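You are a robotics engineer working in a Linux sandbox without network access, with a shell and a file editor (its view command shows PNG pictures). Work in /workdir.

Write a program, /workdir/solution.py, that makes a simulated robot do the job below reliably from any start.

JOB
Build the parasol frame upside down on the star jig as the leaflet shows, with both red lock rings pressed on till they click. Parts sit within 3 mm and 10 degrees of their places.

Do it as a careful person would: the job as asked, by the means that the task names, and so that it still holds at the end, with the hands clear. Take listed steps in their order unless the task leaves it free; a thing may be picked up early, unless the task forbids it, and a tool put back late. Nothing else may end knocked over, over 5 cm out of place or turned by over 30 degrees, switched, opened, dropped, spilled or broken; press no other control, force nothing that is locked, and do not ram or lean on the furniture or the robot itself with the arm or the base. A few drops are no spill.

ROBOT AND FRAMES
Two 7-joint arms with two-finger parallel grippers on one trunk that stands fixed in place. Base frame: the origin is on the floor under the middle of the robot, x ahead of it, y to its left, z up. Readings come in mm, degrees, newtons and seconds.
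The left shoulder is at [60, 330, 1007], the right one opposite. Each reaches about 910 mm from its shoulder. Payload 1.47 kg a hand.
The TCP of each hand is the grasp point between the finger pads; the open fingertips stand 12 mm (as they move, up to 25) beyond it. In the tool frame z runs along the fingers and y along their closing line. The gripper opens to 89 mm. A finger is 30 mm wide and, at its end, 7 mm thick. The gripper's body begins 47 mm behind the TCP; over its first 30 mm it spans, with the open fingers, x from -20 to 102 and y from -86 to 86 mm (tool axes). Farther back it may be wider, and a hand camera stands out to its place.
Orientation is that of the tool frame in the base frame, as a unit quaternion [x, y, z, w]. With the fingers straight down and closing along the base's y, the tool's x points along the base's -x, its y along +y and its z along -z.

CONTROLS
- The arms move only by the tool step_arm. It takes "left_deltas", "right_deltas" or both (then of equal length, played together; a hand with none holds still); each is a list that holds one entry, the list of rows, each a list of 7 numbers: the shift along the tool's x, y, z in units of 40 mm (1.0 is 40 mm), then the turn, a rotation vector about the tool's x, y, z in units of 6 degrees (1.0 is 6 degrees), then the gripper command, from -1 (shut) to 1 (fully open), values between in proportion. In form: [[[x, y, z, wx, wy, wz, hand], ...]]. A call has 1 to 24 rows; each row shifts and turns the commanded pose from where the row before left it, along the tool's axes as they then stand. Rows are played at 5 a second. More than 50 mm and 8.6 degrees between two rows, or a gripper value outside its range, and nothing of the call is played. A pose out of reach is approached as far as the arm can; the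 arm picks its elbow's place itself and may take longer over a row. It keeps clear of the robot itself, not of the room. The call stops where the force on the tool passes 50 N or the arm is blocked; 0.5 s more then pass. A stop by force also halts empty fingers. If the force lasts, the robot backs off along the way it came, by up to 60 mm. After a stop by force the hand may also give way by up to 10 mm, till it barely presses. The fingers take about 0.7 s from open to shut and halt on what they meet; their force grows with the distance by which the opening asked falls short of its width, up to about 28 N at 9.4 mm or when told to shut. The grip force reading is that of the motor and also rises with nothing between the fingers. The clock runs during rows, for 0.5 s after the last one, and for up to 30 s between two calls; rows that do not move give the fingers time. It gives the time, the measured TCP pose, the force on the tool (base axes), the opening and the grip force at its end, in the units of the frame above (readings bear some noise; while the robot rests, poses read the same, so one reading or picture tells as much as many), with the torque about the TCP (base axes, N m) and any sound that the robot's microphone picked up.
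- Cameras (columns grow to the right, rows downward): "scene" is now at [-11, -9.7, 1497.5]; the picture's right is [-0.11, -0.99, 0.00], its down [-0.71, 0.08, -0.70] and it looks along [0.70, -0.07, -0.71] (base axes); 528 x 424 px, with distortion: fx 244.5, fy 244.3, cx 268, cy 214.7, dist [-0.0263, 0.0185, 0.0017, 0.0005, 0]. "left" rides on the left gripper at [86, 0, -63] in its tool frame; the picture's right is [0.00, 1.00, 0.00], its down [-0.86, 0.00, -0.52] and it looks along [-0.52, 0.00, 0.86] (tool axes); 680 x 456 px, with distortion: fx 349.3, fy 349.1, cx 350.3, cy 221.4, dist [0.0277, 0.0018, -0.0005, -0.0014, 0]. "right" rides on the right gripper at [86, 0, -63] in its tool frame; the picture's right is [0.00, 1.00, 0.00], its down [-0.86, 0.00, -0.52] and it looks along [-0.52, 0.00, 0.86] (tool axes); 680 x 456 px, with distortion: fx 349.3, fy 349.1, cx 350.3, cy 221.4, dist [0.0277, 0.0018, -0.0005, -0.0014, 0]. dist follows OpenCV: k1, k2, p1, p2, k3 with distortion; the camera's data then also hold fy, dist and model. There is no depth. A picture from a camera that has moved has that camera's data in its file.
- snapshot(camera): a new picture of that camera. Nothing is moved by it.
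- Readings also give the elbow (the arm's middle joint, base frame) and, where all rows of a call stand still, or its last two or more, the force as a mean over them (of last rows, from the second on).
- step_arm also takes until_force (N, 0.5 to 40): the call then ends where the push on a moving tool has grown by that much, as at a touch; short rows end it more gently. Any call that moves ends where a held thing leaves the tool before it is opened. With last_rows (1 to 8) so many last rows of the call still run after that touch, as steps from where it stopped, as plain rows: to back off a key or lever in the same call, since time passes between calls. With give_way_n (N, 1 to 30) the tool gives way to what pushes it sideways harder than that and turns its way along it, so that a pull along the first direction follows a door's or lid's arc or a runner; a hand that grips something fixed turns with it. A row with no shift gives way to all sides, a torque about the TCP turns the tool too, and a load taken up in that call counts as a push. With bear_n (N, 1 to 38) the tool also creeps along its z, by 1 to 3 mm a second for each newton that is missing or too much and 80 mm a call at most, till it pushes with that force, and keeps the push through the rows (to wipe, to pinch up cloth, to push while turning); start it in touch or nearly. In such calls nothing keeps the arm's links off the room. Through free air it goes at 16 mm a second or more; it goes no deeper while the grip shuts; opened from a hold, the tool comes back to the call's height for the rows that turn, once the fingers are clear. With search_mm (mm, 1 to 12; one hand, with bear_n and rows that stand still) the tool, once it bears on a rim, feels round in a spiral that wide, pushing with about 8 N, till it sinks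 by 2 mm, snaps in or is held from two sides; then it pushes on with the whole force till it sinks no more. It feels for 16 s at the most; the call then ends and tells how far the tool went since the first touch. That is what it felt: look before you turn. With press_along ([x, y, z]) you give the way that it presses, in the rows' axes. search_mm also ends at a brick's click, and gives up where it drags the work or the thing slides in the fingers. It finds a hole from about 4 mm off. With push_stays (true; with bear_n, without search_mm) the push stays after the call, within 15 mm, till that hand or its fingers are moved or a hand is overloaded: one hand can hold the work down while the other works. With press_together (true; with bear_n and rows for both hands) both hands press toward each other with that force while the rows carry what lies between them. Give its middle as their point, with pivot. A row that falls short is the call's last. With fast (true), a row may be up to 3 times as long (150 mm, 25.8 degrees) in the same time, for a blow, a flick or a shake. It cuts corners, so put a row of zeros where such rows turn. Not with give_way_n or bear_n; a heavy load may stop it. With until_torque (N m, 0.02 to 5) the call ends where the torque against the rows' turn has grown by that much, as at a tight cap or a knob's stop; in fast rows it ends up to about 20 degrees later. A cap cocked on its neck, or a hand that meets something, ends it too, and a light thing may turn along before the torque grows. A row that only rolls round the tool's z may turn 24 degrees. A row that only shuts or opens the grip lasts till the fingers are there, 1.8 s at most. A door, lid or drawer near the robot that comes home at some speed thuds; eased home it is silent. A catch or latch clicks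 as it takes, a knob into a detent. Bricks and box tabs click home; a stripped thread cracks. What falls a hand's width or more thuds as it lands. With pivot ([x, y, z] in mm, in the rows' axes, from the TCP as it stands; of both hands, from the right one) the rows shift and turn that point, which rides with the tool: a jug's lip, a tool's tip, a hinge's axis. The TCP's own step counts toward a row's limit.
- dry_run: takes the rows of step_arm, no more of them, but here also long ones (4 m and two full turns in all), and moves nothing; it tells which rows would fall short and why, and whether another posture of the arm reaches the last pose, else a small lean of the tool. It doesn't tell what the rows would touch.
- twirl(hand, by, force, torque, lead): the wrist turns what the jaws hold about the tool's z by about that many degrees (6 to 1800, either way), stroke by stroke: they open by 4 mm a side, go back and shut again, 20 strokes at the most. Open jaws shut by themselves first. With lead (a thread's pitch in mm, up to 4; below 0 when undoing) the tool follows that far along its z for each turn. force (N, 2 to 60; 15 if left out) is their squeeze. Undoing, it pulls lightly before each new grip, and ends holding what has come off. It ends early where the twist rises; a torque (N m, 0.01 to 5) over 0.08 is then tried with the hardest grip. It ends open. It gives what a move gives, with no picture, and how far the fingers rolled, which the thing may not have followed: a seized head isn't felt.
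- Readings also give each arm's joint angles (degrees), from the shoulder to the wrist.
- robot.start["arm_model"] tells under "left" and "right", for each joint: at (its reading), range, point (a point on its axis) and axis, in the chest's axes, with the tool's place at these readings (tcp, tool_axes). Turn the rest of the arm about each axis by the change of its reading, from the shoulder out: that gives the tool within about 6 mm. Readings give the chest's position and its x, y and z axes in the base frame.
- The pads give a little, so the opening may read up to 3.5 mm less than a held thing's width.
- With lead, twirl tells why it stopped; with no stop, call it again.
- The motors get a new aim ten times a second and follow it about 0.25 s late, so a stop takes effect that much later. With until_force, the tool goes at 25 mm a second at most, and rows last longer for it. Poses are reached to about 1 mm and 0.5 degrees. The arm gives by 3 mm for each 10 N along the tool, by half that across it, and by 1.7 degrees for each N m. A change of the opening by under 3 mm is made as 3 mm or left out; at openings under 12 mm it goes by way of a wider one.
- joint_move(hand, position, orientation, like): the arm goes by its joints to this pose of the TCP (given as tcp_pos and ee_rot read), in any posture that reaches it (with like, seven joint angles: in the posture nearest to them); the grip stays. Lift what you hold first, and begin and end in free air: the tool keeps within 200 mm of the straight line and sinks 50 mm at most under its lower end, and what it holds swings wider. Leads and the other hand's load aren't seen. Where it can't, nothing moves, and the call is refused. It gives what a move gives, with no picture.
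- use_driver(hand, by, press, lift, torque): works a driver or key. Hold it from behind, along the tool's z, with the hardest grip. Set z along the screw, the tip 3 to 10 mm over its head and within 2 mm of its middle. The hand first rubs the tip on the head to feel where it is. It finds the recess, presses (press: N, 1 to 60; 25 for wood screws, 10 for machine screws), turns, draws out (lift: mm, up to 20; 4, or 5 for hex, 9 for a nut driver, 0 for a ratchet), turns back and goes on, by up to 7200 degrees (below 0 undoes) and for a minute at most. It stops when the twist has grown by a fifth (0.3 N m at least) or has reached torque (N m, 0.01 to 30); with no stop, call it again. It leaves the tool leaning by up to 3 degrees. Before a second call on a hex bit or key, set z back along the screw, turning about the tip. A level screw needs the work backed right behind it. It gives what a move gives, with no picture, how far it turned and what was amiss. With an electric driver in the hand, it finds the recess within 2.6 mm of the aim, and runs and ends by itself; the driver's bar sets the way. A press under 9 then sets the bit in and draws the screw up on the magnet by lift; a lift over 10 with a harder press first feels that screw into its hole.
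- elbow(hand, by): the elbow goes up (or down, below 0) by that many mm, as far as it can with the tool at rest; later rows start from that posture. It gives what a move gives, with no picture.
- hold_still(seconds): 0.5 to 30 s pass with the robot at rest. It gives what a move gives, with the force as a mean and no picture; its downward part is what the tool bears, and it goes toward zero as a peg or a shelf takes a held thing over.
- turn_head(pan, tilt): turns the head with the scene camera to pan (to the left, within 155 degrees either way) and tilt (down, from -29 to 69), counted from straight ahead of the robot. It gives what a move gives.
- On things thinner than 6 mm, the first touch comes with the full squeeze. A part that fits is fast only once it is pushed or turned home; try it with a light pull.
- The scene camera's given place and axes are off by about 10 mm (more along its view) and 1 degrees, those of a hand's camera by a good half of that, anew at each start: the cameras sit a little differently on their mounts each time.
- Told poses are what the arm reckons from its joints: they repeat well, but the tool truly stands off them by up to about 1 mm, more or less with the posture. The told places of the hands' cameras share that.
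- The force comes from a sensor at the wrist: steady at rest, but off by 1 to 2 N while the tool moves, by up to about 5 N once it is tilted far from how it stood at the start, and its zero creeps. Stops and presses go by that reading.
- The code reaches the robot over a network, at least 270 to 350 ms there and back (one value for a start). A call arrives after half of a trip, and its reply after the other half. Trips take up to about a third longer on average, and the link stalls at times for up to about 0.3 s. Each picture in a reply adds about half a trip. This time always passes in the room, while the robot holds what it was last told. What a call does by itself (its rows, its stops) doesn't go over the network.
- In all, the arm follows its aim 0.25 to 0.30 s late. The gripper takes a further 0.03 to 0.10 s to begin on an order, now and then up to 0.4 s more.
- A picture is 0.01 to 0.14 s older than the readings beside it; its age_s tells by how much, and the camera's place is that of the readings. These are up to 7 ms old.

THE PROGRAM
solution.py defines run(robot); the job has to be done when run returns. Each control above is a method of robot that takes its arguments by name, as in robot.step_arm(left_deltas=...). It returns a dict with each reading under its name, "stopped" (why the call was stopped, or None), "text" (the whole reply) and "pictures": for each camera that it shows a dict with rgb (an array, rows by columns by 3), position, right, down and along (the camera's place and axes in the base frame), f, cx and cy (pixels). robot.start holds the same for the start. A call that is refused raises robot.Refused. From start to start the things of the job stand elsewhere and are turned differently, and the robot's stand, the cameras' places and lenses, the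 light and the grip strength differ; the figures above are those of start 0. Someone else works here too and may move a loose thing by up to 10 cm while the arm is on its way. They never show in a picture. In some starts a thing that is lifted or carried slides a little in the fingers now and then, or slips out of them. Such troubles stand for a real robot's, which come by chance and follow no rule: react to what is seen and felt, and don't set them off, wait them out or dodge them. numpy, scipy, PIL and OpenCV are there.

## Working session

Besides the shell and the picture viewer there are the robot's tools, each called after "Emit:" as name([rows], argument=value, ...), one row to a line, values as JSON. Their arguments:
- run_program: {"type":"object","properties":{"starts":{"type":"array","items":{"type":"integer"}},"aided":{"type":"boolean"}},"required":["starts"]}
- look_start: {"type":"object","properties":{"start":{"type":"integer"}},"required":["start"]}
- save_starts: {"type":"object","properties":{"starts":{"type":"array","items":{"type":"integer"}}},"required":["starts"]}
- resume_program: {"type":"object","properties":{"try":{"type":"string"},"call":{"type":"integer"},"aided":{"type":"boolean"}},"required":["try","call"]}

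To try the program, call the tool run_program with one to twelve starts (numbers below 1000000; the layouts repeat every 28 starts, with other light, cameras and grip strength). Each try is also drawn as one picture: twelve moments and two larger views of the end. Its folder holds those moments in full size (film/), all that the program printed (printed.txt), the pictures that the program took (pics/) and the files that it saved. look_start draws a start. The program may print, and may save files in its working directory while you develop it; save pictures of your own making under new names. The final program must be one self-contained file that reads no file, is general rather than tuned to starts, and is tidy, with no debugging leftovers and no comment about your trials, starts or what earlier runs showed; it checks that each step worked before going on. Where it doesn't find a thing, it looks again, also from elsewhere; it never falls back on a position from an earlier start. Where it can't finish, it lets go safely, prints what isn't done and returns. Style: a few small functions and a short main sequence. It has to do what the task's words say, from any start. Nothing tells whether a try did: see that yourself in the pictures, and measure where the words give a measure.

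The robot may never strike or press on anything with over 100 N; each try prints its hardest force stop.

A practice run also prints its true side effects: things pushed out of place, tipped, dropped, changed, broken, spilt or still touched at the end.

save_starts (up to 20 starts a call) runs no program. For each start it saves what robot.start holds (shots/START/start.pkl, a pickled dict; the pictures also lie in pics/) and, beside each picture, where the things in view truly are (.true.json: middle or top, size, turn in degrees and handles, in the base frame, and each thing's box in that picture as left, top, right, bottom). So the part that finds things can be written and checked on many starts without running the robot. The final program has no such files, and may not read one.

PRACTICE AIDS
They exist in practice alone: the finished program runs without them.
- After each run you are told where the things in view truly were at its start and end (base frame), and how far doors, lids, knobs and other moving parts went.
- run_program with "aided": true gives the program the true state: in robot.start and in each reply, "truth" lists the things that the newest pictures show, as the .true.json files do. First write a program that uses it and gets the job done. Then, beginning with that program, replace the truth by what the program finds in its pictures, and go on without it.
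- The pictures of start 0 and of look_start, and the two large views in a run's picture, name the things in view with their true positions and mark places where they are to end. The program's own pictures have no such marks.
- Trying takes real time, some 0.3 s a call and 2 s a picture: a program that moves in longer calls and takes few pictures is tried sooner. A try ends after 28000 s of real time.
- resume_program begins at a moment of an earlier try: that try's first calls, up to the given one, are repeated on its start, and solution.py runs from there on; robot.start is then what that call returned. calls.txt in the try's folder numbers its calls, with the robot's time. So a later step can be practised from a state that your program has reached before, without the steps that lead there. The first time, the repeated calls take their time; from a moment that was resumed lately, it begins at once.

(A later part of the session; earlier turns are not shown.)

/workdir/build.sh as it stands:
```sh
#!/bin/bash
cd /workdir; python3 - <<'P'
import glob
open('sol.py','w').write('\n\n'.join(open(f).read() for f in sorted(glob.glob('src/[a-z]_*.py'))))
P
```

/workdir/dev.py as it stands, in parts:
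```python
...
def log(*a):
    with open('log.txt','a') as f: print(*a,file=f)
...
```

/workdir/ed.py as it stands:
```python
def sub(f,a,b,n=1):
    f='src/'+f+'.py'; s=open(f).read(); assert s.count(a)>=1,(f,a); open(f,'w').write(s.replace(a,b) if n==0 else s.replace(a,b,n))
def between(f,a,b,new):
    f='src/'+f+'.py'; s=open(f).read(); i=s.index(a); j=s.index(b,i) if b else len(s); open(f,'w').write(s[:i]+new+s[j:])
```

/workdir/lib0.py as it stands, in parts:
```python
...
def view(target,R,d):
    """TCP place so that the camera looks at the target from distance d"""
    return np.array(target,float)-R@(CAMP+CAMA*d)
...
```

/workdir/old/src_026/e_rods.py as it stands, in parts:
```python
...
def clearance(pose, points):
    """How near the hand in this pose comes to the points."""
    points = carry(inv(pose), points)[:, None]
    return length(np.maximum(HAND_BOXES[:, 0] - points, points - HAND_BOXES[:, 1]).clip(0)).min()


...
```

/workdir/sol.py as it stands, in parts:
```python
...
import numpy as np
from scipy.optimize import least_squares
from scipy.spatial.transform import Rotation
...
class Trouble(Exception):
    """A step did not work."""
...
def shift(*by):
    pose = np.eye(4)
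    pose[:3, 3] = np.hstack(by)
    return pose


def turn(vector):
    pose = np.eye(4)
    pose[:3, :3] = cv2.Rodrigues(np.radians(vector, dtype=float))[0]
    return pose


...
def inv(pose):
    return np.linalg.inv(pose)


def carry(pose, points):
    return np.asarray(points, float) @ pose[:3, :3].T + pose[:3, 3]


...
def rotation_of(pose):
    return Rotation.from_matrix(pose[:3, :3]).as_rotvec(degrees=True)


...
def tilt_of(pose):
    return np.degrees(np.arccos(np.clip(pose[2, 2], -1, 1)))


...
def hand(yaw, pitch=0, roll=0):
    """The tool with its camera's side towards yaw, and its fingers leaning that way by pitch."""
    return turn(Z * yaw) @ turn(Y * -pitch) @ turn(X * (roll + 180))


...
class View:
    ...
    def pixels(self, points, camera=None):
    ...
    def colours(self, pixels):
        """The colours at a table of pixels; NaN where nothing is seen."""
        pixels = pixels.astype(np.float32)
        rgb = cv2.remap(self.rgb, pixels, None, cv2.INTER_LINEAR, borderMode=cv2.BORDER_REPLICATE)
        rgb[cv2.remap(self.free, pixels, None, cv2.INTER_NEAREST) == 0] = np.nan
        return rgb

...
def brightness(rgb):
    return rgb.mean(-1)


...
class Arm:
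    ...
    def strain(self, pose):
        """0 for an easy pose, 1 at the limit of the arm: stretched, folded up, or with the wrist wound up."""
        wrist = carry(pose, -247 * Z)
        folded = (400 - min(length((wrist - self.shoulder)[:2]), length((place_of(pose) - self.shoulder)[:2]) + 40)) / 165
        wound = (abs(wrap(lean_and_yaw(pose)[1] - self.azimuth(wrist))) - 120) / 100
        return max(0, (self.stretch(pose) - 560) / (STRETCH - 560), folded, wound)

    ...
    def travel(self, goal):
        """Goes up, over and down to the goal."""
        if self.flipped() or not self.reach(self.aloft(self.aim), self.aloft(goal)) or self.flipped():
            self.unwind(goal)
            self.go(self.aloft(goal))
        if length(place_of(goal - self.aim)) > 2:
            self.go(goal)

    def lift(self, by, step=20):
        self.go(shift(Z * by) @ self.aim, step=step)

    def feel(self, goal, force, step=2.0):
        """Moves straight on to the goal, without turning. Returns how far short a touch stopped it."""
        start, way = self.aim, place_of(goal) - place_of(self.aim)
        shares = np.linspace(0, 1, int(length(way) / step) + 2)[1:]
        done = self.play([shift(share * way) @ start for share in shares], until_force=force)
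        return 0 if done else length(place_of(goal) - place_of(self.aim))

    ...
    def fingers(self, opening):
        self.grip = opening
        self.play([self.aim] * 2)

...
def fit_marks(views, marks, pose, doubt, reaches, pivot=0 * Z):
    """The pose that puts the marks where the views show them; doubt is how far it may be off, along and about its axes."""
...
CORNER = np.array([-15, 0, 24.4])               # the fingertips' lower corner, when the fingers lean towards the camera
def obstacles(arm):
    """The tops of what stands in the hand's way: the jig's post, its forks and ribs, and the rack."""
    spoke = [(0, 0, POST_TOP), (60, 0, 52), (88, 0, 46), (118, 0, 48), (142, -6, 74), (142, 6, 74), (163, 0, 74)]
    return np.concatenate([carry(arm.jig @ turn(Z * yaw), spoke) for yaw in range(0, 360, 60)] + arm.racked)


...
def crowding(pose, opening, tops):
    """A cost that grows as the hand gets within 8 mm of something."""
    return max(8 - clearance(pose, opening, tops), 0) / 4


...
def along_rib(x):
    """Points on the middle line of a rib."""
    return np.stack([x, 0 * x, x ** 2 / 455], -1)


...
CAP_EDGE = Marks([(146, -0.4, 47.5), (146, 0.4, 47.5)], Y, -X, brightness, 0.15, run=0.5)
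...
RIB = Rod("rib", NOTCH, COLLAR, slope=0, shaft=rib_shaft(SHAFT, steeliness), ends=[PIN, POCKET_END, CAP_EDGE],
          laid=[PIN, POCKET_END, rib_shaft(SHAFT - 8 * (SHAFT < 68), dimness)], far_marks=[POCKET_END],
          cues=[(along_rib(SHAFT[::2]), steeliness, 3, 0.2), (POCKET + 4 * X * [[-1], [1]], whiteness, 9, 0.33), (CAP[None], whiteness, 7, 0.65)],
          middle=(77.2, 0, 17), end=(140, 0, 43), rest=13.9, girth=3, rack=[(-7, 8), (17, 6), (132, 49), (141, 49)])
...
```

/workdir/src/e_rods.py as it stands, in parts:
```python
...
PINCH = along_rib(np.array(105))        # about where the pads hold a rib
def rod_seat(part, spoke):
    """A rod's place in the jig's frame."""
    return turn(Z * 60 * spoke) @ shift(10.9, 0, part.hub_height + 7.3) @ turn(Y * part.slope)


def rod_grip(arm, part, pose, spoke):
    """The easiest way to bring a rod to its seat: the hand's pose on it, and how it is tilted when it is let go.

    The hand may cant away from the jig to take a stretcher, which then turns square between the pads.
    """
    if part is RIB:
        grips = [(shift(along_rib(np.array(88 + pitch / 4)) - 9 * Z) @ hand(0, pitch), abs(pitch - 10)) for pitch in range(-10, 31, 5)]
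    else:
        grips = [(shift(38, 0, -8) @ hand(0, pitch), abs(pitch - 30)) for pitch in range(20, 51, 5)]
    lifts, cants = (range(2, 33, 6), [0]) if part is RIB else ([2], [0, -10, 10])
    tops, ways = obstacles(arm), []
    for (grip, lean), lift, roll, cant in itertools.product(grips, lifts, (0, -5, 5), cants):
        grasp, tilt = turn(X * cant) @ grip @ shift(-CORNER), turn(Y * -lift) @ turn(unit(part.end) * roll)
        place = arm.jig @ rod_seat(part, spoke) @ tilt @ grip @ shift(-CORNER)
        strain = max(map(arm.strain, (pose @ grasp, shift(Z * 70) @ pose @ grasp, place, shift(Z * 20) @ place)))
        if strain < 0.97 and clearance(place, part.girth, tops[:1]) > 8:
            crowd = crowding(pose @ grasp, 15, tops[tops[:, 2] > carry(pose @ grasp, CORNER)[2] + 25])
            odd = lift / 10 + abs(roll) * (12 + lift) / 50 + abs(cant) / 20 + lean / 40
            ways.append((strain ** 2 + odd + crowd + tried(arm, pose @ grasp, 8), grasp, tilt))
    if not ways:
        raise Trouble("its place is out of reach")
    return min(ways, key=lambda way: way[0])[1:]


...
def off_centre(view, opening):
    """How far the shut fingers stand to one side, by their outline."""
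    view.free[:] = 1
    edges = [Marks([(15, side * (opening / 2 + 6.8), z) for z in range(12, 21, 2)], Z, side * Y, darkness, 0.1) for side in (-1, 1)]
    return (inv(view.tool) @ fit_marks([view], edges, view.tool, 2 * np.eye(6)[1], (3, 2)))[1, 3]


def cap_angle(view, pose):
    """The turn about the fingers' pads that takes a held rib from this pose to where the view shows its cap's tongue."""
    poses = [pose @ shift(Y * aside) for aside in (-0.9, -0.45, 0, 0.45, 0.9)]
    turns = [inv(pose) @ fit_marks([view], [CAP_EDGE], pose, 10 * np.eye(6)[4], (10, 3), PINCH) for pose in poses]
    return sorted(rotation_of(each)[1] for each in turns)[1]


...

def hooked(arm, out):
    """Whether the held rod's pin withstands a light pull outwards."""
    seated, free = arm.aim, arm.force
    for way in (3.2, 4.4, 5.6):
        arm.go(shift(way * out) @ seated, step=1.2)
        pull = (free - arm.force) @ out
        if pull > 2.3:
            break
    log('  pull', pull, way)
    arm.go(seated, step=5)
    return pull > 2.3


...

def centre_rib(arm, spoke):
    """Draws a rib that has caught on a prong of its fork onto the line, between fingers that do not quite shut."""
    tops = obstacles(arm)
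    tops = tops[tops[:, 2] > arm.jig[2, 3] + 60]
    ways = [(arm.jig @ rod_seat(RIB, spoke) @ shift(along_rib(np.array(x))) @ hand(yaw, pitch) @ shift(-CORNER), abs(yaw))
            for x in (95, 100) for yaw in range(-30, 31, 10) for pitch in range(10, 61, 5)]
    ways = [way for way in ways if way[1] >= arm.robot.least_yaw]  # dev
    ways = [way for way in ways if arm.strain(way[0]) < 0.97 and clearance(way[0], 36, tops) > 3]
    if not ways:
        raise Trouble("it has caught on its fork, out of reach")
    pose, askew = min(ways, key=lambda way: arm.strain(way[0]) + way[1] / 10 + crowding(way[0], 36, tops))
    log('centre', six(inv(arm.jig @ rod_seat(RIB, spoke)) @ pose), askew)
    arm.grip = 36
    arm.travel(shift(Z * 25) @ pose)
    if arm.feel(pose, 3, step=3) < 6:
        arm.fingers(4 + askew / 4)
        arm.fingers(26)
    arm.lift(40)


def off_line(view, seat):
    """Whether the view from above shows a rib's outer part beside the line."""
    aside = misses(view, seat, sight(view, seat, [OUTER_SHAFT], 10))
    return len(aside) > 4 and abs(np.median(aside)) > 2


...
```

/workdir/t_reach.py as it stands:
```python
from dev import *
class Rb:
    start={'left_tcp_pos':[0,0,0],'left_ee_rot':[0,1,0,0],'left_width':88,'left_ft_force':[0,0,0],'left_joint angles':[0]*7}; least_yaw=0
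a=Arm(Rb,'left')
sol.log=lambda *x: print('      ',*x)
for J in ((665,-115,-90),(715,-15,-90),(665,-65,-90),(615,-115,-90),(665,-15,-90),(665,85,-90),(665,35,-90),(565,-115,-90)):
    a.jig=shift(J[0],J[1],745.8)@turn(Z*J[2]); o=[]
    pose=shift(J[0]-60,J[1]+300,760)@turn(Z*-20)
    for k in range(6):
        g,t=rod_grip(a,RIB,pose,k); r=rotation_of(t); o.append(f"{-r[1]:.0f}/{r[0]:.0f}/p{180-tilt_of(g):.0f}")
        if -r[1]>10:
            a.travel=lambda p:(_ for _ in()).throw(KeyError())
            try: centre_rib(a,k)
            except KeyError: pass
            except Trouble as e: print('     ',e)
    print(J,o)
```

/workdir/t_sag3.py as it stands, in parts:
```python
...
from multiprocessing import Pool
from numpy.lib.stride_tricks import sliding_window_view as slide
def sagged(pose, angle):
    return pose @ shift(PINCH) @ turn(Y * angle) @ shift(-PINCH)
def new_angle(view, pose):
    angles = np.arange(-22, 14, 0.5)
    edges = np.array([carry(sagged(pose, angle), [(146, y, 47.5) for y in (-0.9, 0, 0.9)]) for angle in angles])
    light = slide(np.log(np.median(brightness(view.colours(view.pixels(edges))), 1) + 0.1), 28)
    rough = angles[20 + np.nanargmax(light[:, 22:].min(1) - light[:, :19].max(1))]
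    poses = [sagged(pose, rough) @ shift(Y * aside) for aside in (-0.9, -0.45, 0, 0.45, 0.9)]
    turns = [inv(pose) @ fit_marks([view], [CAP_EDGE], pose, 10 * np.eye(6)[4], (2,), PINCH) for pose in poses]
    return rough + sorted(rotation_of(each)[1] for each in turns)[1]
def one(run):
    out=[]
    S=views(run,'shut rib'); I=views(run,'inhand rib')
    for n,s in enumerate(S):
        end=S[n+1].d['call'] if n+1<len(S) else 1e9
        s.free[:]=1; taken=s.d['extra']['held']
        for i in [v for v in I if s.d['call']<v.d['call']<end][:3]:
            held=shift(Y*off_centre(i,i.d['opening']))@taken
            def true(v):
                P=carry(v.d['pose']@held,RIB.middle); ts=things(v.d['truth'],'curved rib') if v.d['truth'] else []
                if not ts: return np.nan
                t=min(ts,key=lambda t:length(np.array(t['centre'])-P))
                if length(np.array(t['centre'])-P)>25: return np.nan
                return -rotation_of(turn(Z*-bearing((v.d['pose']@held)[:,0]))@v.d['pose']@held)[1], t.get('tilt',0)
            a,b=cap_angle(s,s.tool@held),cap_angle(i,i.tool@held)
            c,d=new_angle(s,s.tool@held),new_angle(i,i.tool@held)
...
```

```bash
cd /workdir; python3 - <<'E'
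from ed import *
f='e_rods'
between(f,'def cap_angle','def hooked','''def sagged(pose, angle):
    """A held rib's pose after it has turned between the pads."""
    return pose @ shift(PINCH) @ turn(Y * angle) @ shift(-PINCH)


def cap_angle(view, pose):
    """The sag that takes a held rib from this pose to where the view shows its white cap on its dark shaft."""
    angles = np.arange(-22, 14, 0.5)
    arc = np.array([carry(sagged(pose, angle), [(146, y, 47.5) for y in (-0.9, 0, 0.9)]) for angle in angles])
    light = sliding_window_view(np.log(np.median(brightness(view.colours(view.pixels(arc))), 1) + 0.1), 28)
    rough = angles[20 + np.nan_to_num(light[:, 22:].min(1) - light[:, :19].max(1), nan=-9).argmax()]
    poses = [sagged(pose, rough) @ shift(Y * aside) for aside in (-0.9, -0.45, 0, 0.45, 0.9)]
    turns = [inv(pose) @ fit_marks([view], [CAP_EDGE], pose, 10 * np.eye(6)[4], (2,), PINCH) for pose in poses]
    return rough + sorted(rotation_of(each)[1] for each in turns)[1]


def rod_in_hand(arm, part, taken, first_view, view):
    """Where a rod sits in the fingers now. A rib may have sagged between them since the first view."""
    held = shift(Y * off_centre(view, arm.opening)) @ taken
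    sag = cap_angle(view, view.tool @ held) - cap_angle(first_view, first_view.tool @ held) if part is RIB else 0
    log('in hand', held[1, 3], sag)
    return sagged(held, sag) if abs(sag) > 1.2 else held


''')
sub('a_base','from scipy.optimize','from numpy.lib.stride_tricks import sliding_window_view\nfrom scipy.optimize')
sub(f,'if strain < 0.97 and clearance(place, part.girth, tops[:1]) > 8:','if strain < 0.97 and tilt_of(place) > 125 and clearance(place, part.girth, tops[:1]) > 8:')
between(f,'def centre_rib','def off_line','''def centre_rib(arm, spoke):
    """Draws a rib that has caught on a prong of its fork onto the line, between fingertips that do not quite shut."""
    tops, ways = obstacles(arm), []
    tops = tops[tops[:, 2] > arm.jig[2, 3] + 60]
    for yaw, pitch in itertools.product(range(-30, 31, 10), range(10, 61, 5)):
        pose = arm.jig @ rod_seat(RIB, spoke) @ shift(along_rib(np.array(100)) + 3 * Z) @ hand(yaw, pitch) @ shift(-CORNER)
        if abs(yaw) < arm.robot.least_yaw: continue  # dev
        if arm.strain(pose) < 0.97 and clearance(pose, 36, tops) > 3:
            ways.append((arm.strain(pose) + abs(yaw) * (75 - pitch) / 200 + crowding(pose, 36, tops), pose, abs(yaw)))
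    if not ways:
        raise Trouble("it has caught on its fork, out of reach")
    _, pose, askew = min(ways, key=lambda way: way[0])
    log('centre', 180 - tilt_of(pose), askew)
    arm.grip = 36
    arm.travel(shift(Z * 25) @ pose)
    if arm.feel(pose, 3, step=3) < 6:
        arm.fingers(5 + askew / 5)
        arm.fingers(26)
    arm.lift(40)


''')
E
cat ed.py; ./build.sh; python3 t_reach.py; grep -n "def hooked\|def off_line\|def cap_angle" src/e_rods.py
```

```text
def sub(f,a,b,n=1):
    f='src/'+f+'.py'; s=open(f).read(); assert s.count(a)>=1,(f,a); open(f,'w').write(s.replace(a,b) if n==0 else s.replace(a,b,n))
def between(f,a,b,new):
    f='src/'+f+'.py'; s=open(f).read(); i=s.index(a); j=s.index(b,i) if b else len(s); open(f,'w').write(s[:i]+new+s[j:])
       centre 59.999999999999986 30
       centre 59.999999999999986 30
       centre 59.999999999999986 30
(665, -115, -90) ['26/0/p25', '20/0/p15', '32/0/p20', '2/0/p0', '2/0/p5', '2/0/p5']
       centre 40.0 0
(715, -15, -90) ['2/5/p30', '14/0/p20', '2/-5/p30', '2/0/p5', '2/0/p10', '2/0/p5']
(665, -65, -90) ['2/0/p30', '2/0/p30', '2/0/p30', '2/0/p0', '2/0/p10', '2/0/p0']
(615, -115, -90) ['2/0/p30', '2/0/p30', '2/0/p30', '2/0/p5', '2/0/p10', '2/0/p10']
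(665, -15, -90) ['2/0/p30', '2/0/p30', '2/0/p30', '2/0/p10', '2/0/p10', '2/0/p10']
(665, 85, -90) ['2/0/p10', '2/0/p25', '2/0/p20', '2/0/p10', '2/0/p10', '2/0/p10']
(665, 35, -90) ['2/0/p20', '2/0/p30', '2/0/p25', '2/0/p10', '2/0/p10', '2/0/p10']
(565, -115, -90) ['2/0/p25', '2/0/p30', '2/0/p15', '2/0/p10', '2/0/p10', '2/0/p10']
75:def cap_angle(view, pose):
94:def hooked(arm, out):
184:def off_line(view, seat):
```

```bash
cd /workdir; python3 mkfinal.py; cp final.py solution.py; wc -l final.py; python3 -c "import final"; grep -n "dev\b\|log(\|robot\.tag\|least_yaw" final.py; cat mkfinal.py; cat src/b_round.py; sed -n '/^def on_post/,$p' src/c_take.py
```

```text
1360 final.py
620:        light, inner = np.log(np.nan_to_num(brightness(rgb)) + 0.05), cv2.erode(cover, np.ones((3, 3))) + 1e-6
780:    return warmth(rgb).std() + np.log(brightness(rgb) + 0.05).std()
974:    return np.log(np.sqrt(rgb[..., 2] + 0.1) / (rgb[..., :2].max(-1) + 0.1))
1160:    light = sliding_window_view(np.log(np.median(brightness(view.colours(view.pixels(arc))), 1) + 0.1), 28)
import re,sys
out=[]
for l in open('sol.py').read().split('\n'):
    if l.rstrip().endswith('# dev') or l.lstrip().startswith('log('): continue
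    out.append(l)
open('final.py','w').write('\n'.join(out))
# ---------------------------------------------------------------- seeing hubs and rings

SIDE, TOP, BORE, HOLE = (255 * np.eye(4)).tolist()      # the kinds of face, a channel each
FLOOR = [100, 155, 0, 0]
TONES = np.float32([[1, -0.3], [1, 0.5], [0.9, -0.4], [0.4, 0], [0, 0]])    # their usual cover and shading, and the rim's
TONE_HOLD = np.diag(np.float32([12, 7, 4, 1, 3]))


def circle(radius, height):
    return heading(np.arange(0.0, 360, 18)) * radius + Z * height


def prism(base, height, look=TOP):
    """An upright convex body: its corners, those of its top and of its base, and how its top looks."""
    return np.r_[base, base + Z * height], base + Z * height, base, look


def crown():
    """The six teeth of a hub, each a floor and a wall, with a slot along x."""
    rim = 16.5 * heading(np.linspace(-23, 23, 4))
    floor, wall = np.r_[rim, [(8, 2.4, 0), (8, -2.4, 0)]], np.r_[rim, [(13.7, 4.7, 0), (13.7, -4.7, 0)]]
    return [prism(carry(turn(Z * yaw), base), *rest)
            for base, *rest in ((floor, 4, FLOOR), (wall, 9)) for yaw in range(30, 360, 60)]


def blackness(rgb):
    """How much like a hub each pixel is: darker than the ground, or without colour on coloured ground."""
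    edge = np.r_[rgb[0], rgb[-1], rgb[:, 0], rgb[:, -1]]
    edge = edge[np.isfinite(edge[:, 0])]
    ground = np.median(edge, 0) if len(edge) else np.array([0.45, 0.65, 0.5])
    light = rgb[..., 2] / ground[2]
    if greenness(ground) < 0.08 and warmth(ground) < 0.2:
        return np.clip(2 - 2.8 * light, 0, 1 - scarlet(rgb))
    plain = np.minimum(1.5 - 2 * np.maximum(greenness(rgb) / 0.2, warmth(rgb) / 0.42), 1.7 - 1.5 * brightness(rgb))
    return np.clip(np.maximum(2 - 4.2 * light, plain), 0, 1 - scarlet(rgb))


def scarlet(rgb):
    return np.clip((redness(rgb) - 0.38) / 0.4, 0, 1)


def on_table(cover):
    """The convex part of a patch that bare ground spans. The floor beyond the table's edge looks like a hub."""
    ground = cv2.morphologyEx(np.uint8(cover < 0.3), cv2.MORPH_OPEN, np.ones((5, 5)))
    return ground.any() and cv2.fillConvexPoly(ground, cv2.convexHull(cv2.findNonZero(ground)), 1) > 0


class Round:
    """A hub or a ring: prisms about a bore. Its frame lies in the middle of its underside."""

    def __init__(self, name, shade, prisms, bore, height, girth, hold):
        self.name, self.shade, self.height, self.girth, self.hold = name, shade, height, girth, hold
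        polygons = [polygon for *outlines, _ in prisms for polygon in outlines] + [circle(bore / 2, z) for z in (0, height)]
        self.points, self.breaks = np.concatenate(polygons), np.cumsum([len(p) for p in polygons])[:-1]
        self.middles = np.array([body.mean(0) for body, *_ in prisms])
        self.looks = [look for *_, look in prisms]
        self.middle = shift(Z * height / 2)

    def draw(self, view, pose, corner, size):
        """The share of each pixel, in a square of the picture, that sides, tops and the bore's wall cover."""
        spots = (view.pixels(carry(pose, self.points)) - corner) * 3 + 1
        *hulls, foot, mouth = (cv2.convexHull(p) for p in np.split(spots.astype(np.float32), self.breaks))
        canvas = np.zeros((3 * size, 3 * size, 4), np.uint8)

        def fill(polygon, look):
            cv2.fillConvexPoly(canvas, np.rint(polygon * 8).astype(np.int32), look, shift=3)

        eye = carry(inv(pose), place_of(view.camera))
        over = 1 if eye[2] > 9 else -1
        for i in np.argsort(self.middles @ (unit(eye * [1, 1, 0]) + over * Z / 100) + [100 * over * (look is TOP) for look in self.looks]):
            fill(hulls[3 * i], SIDE)
            fill(*(hulls[3 * i + 1], self.looks[i]) if over > 0 else (hulls[3 * i + 2], TOP))
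        fill(mouth if over > 0 else foot, BORE)
        area, hole = cv2.intersectConvexConvex(foot, mouth)
        if area > 1:
            fill(hole, HOLE)
        return cv2.resize(canvas, (size, size), interpolation=cv2.INTER_AREA).astype(np.float32) / 255

    def patch(self, view, pose):
        """The square of the picture about the part: corner, size, the part's cover and shading, and where they count."""
        middle = place_of(pose @ self.middle)
        size = int(view.focus[0] / length(middle - place_of(view.camera)) * (self.height / 2 + 48))
        corner = np.rint(view.pixels(middle) - size / 2)
        rgb = view.colours(corner + np.stack(np.meshgrid(range(size), range(size)), -1))
        cover = np.nan_to_num(self.shade(rgb)).astype(np.float32)
        valid = np.isfinite(rgb[..., 0]) & on_table(cover)
        cover *= valid
        light, inner = np.log(np.nan_to_num(brightness(rgb)) + 0.05), cv2.erode(cover, np.ones((3, 3))) + 1e-6
        light -= np.average(light, weights=inner)
        light *= 0.4 / (np.sqrt(np.average(light ** 2, weights=inner)) + 0.05)
        return corner, size, np.dstack([cover, inner * light]), valid[..., None]

    def mismatch(self, view, pose, patch, sigma):
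        """The picture less the drawing, whose faces and rim take the tones that suit best."""
        corner, size, shown, valid = patch
        faces = self.draw(view, pose, corner, size)
        cover = blur(faces.sum(2), 1.5)
        faces = blur(np.dstack([faces, 4 * cover * (1 - cover)]) * valid, sigma).reshape(-1, 5)
        shown = blur(shown, sigma).reshape(-1, 2)
        tones = np.linalg.solve(faces.T @ faces + TONE_HOLD ** 2, faces.T @ shown + TONE_HOLD ** 2 @ TONES)
        return np.r_[faces @ tones - shown, TONE_HOLD @ (tones - TONES)].ravel()

    def fit(self, views, pose, doubt, blurs, yaw=0):
        """The pose in which the part looks most like the views, and how much of it does not match.

        doubt is how far the pose may be off along and about the part's axes, turned by yaw.
        """
        axes = self.middle @ turn(Z * yaw)
        patches, doubt = [self.patch(view, pose) for view in views], np.array(doubt, float)

        def moved(six):
            return pose @ axes @ nudge(six) @ inv(axes)

        def errors(six, sigma):
            return np.concatenate([self.mismatch(view, moved(six), patch, sigma) for view, patch in zip(views, patches)])

        six, free = np.zeros(6), doubt > 0
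        for sigma in np.repeat(blurs, 3):
            steps = np.diag([0.3, 0.3, 0.6, 2, 2, 2])[free] * sigma
            slopes = np.array([(errors(six + s, sigma) - errors(six - s, sigma)) / (2 * s.sum()) for s in steps])
            prior = np.diag(2 / doubt[free] ** 2)
            six[free] -= 1.3 * np.linalg.solve(slopes @ slopes.T + prior, slopes @ errors(six, sigma) + prior @ six[free])
        return moved(six), ((errors(six, 1) ** 2).sum() + 10) / (sum((patch[2] ** 2).sum() for patch in patches) + 10)


NOTCH = Round("notch", blackness, crown() + [prism(circle(8.5, 4), 16)], bore=12.5, height=20, girth=17, hold=10.5)
RUNNER = Round("runner", blackness, crown() + [prism(circle(8.5, 4), 16), prism(circle(7.4, 20), 16)],
               bore=8.5, height=36, girth=17, hold=10.5)
RING = Round("ring", scarlet, [(np.r_[circle(15.5, 0), circle(16.5, 1), circle(16.5, 7)], circle(15.8, 8), circle(15.5, 0), TOP)],
             bore=17.5, height=8, girth=33, hold=1.5)


def spot_rounds(view, part, level):
    """Places in the view where a blot of the part's colour and size lies on the table, the boards or the jig."""
    rgb, places = view.plan(np.r_[view.camera[:2, 3], level + part.height / 3], 400, 2)
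    distance = length(np.stack(np.meshgrid(*[np.arange(-44, 45, 2)] * 2), -1))

    def mean(image, inner, outer):
        mask = (distance >= inner) & (distance < outer)
        return cv2.filter2D(image, -1, (mask / mask.sum()).astype(np.float32), borderType=cv2.BORDER_CONSTANT)

    shade = part.shade(rgb)
    bench = (greenness(rgb) > 0.12) | (warmth(rgb) > 0.3) | (brightness(rgb) > 0.65)
    strange = np.nan_to_num(np.maximum(shade, ~bench), nan=0.5)
    score = mean(np.nan_to_num(shade), 8, 16) - 1.5 * mean(strange, 26, 40)
    peaks = np.argwhere((score > 0.35) & (score == cv2.dilate(score, np.ones((21, 21)))))
    return [(score[tuple(peak)], places[tuple(peak)]) for peak in peaks]


def pose_round(views, part, place):
    """The pose of a part that is near the place, upright, leaning or lying, and how much of it does not match."""
    def ranked(poses, blurs):
        return sorted((part.fit(views, pose, [8, 8, 8, 30, 30, 20], blurs) for pose in poses), key=lambda fit: fit[1])

    def tilted(lean, step):
        return [shift(place) @ turn(lean * heading(yaw)) @ inv(part.middle) for yaw in range(0, 360, step)]

    place = place_of(part.fit(views, shift(place) @ inv(part.middle), [8, 8, 8, 0, 0, 0], [5, 3])[0] @ part.middle)
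    lying = [pose for pose, _ in ranked(tilted(80 if part is RING else 120, 30), [2.5])[:2]]
    poses = tilted(0, 360) + tilted(25, 60) + lying + ([] if part is RING else tilted(180, 360))
    fits = ranked([pose @ turn(Z * yaw) for pose in poses for yaw in ([0] if part is RING else [0, 20, 40])], [2])
    return ranked([pose for pose, _ in fits[:5]], [1.5, 0.8])[0]
def on_post(arm, part, height):
    """Whether the part sits where it belongs; and its pose with the view, if it is on the post at all."""
    arm.robot.tag = "after " + part.name  # dev
    view = arm.look_at(carry(arm.jig, Z * height), 225, 0, 50)
    jig = sight_jig(arm, view)
    fits = [fit_on_post([view], jig, part, height, yaw) for yaw in ([0] if part is RING else [0, 20, 40])]
    pose, mismatch = min(fits, key=lambda fit: fit[1])
    log('on_post', six(inv(jig) @ pose), mismatch)
    if mismatch > 0.5:
        return False, None
    arm.hub_yaw = wrap(bearing((inv(jig) @ pose)[:, 0]), 60)
    return part is RING or abs(arm.hub_yaw) < 6, (pose, view)


def press(arm, height):
    """Presses on the ring at this height, with a fingertip on either side of the post, till it clicks."""
    arm.robot.tag = "press"  # dev
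    held = inv(shift(Z * RING.height) @ hand(0, 45) @ shift(-CORNER))
    arm.grip = 22
    arm.travel(over_post(arm, arm.jig, RING, held, POST_TOP))
    above = over_post(arm, sight_jig(arm, arm.look()), RING, held, height + 6)
    arm.go(shift(Z * (POST_TOP - height - 6)) @ above)
    if arm.feel(shift(-10 * Z) @ above, 4, step=3) > 9:
        raise Trouble("the fingers met something on their way down")
    arm.heard = ""
    for _ in range(12):
        arm.play([shift(share * (0.3 * arm.force * [1, 1, 0] - 3 * Z)) @ arm.aim for share in np.linspace(0.2, 1, 5)])
        clicked = "snap" in arm.heard or "click" in arm.heard
        if clicked or arm.force[2] > 35:
            break
    log('snap', clicked, arm.force)
    arm.reach(shift(Z * 10) @ arm.pose, shift(Z * 40) @ arm.pose, step=8)
    if not clicked:
        raise Trouble("it did not click")
```

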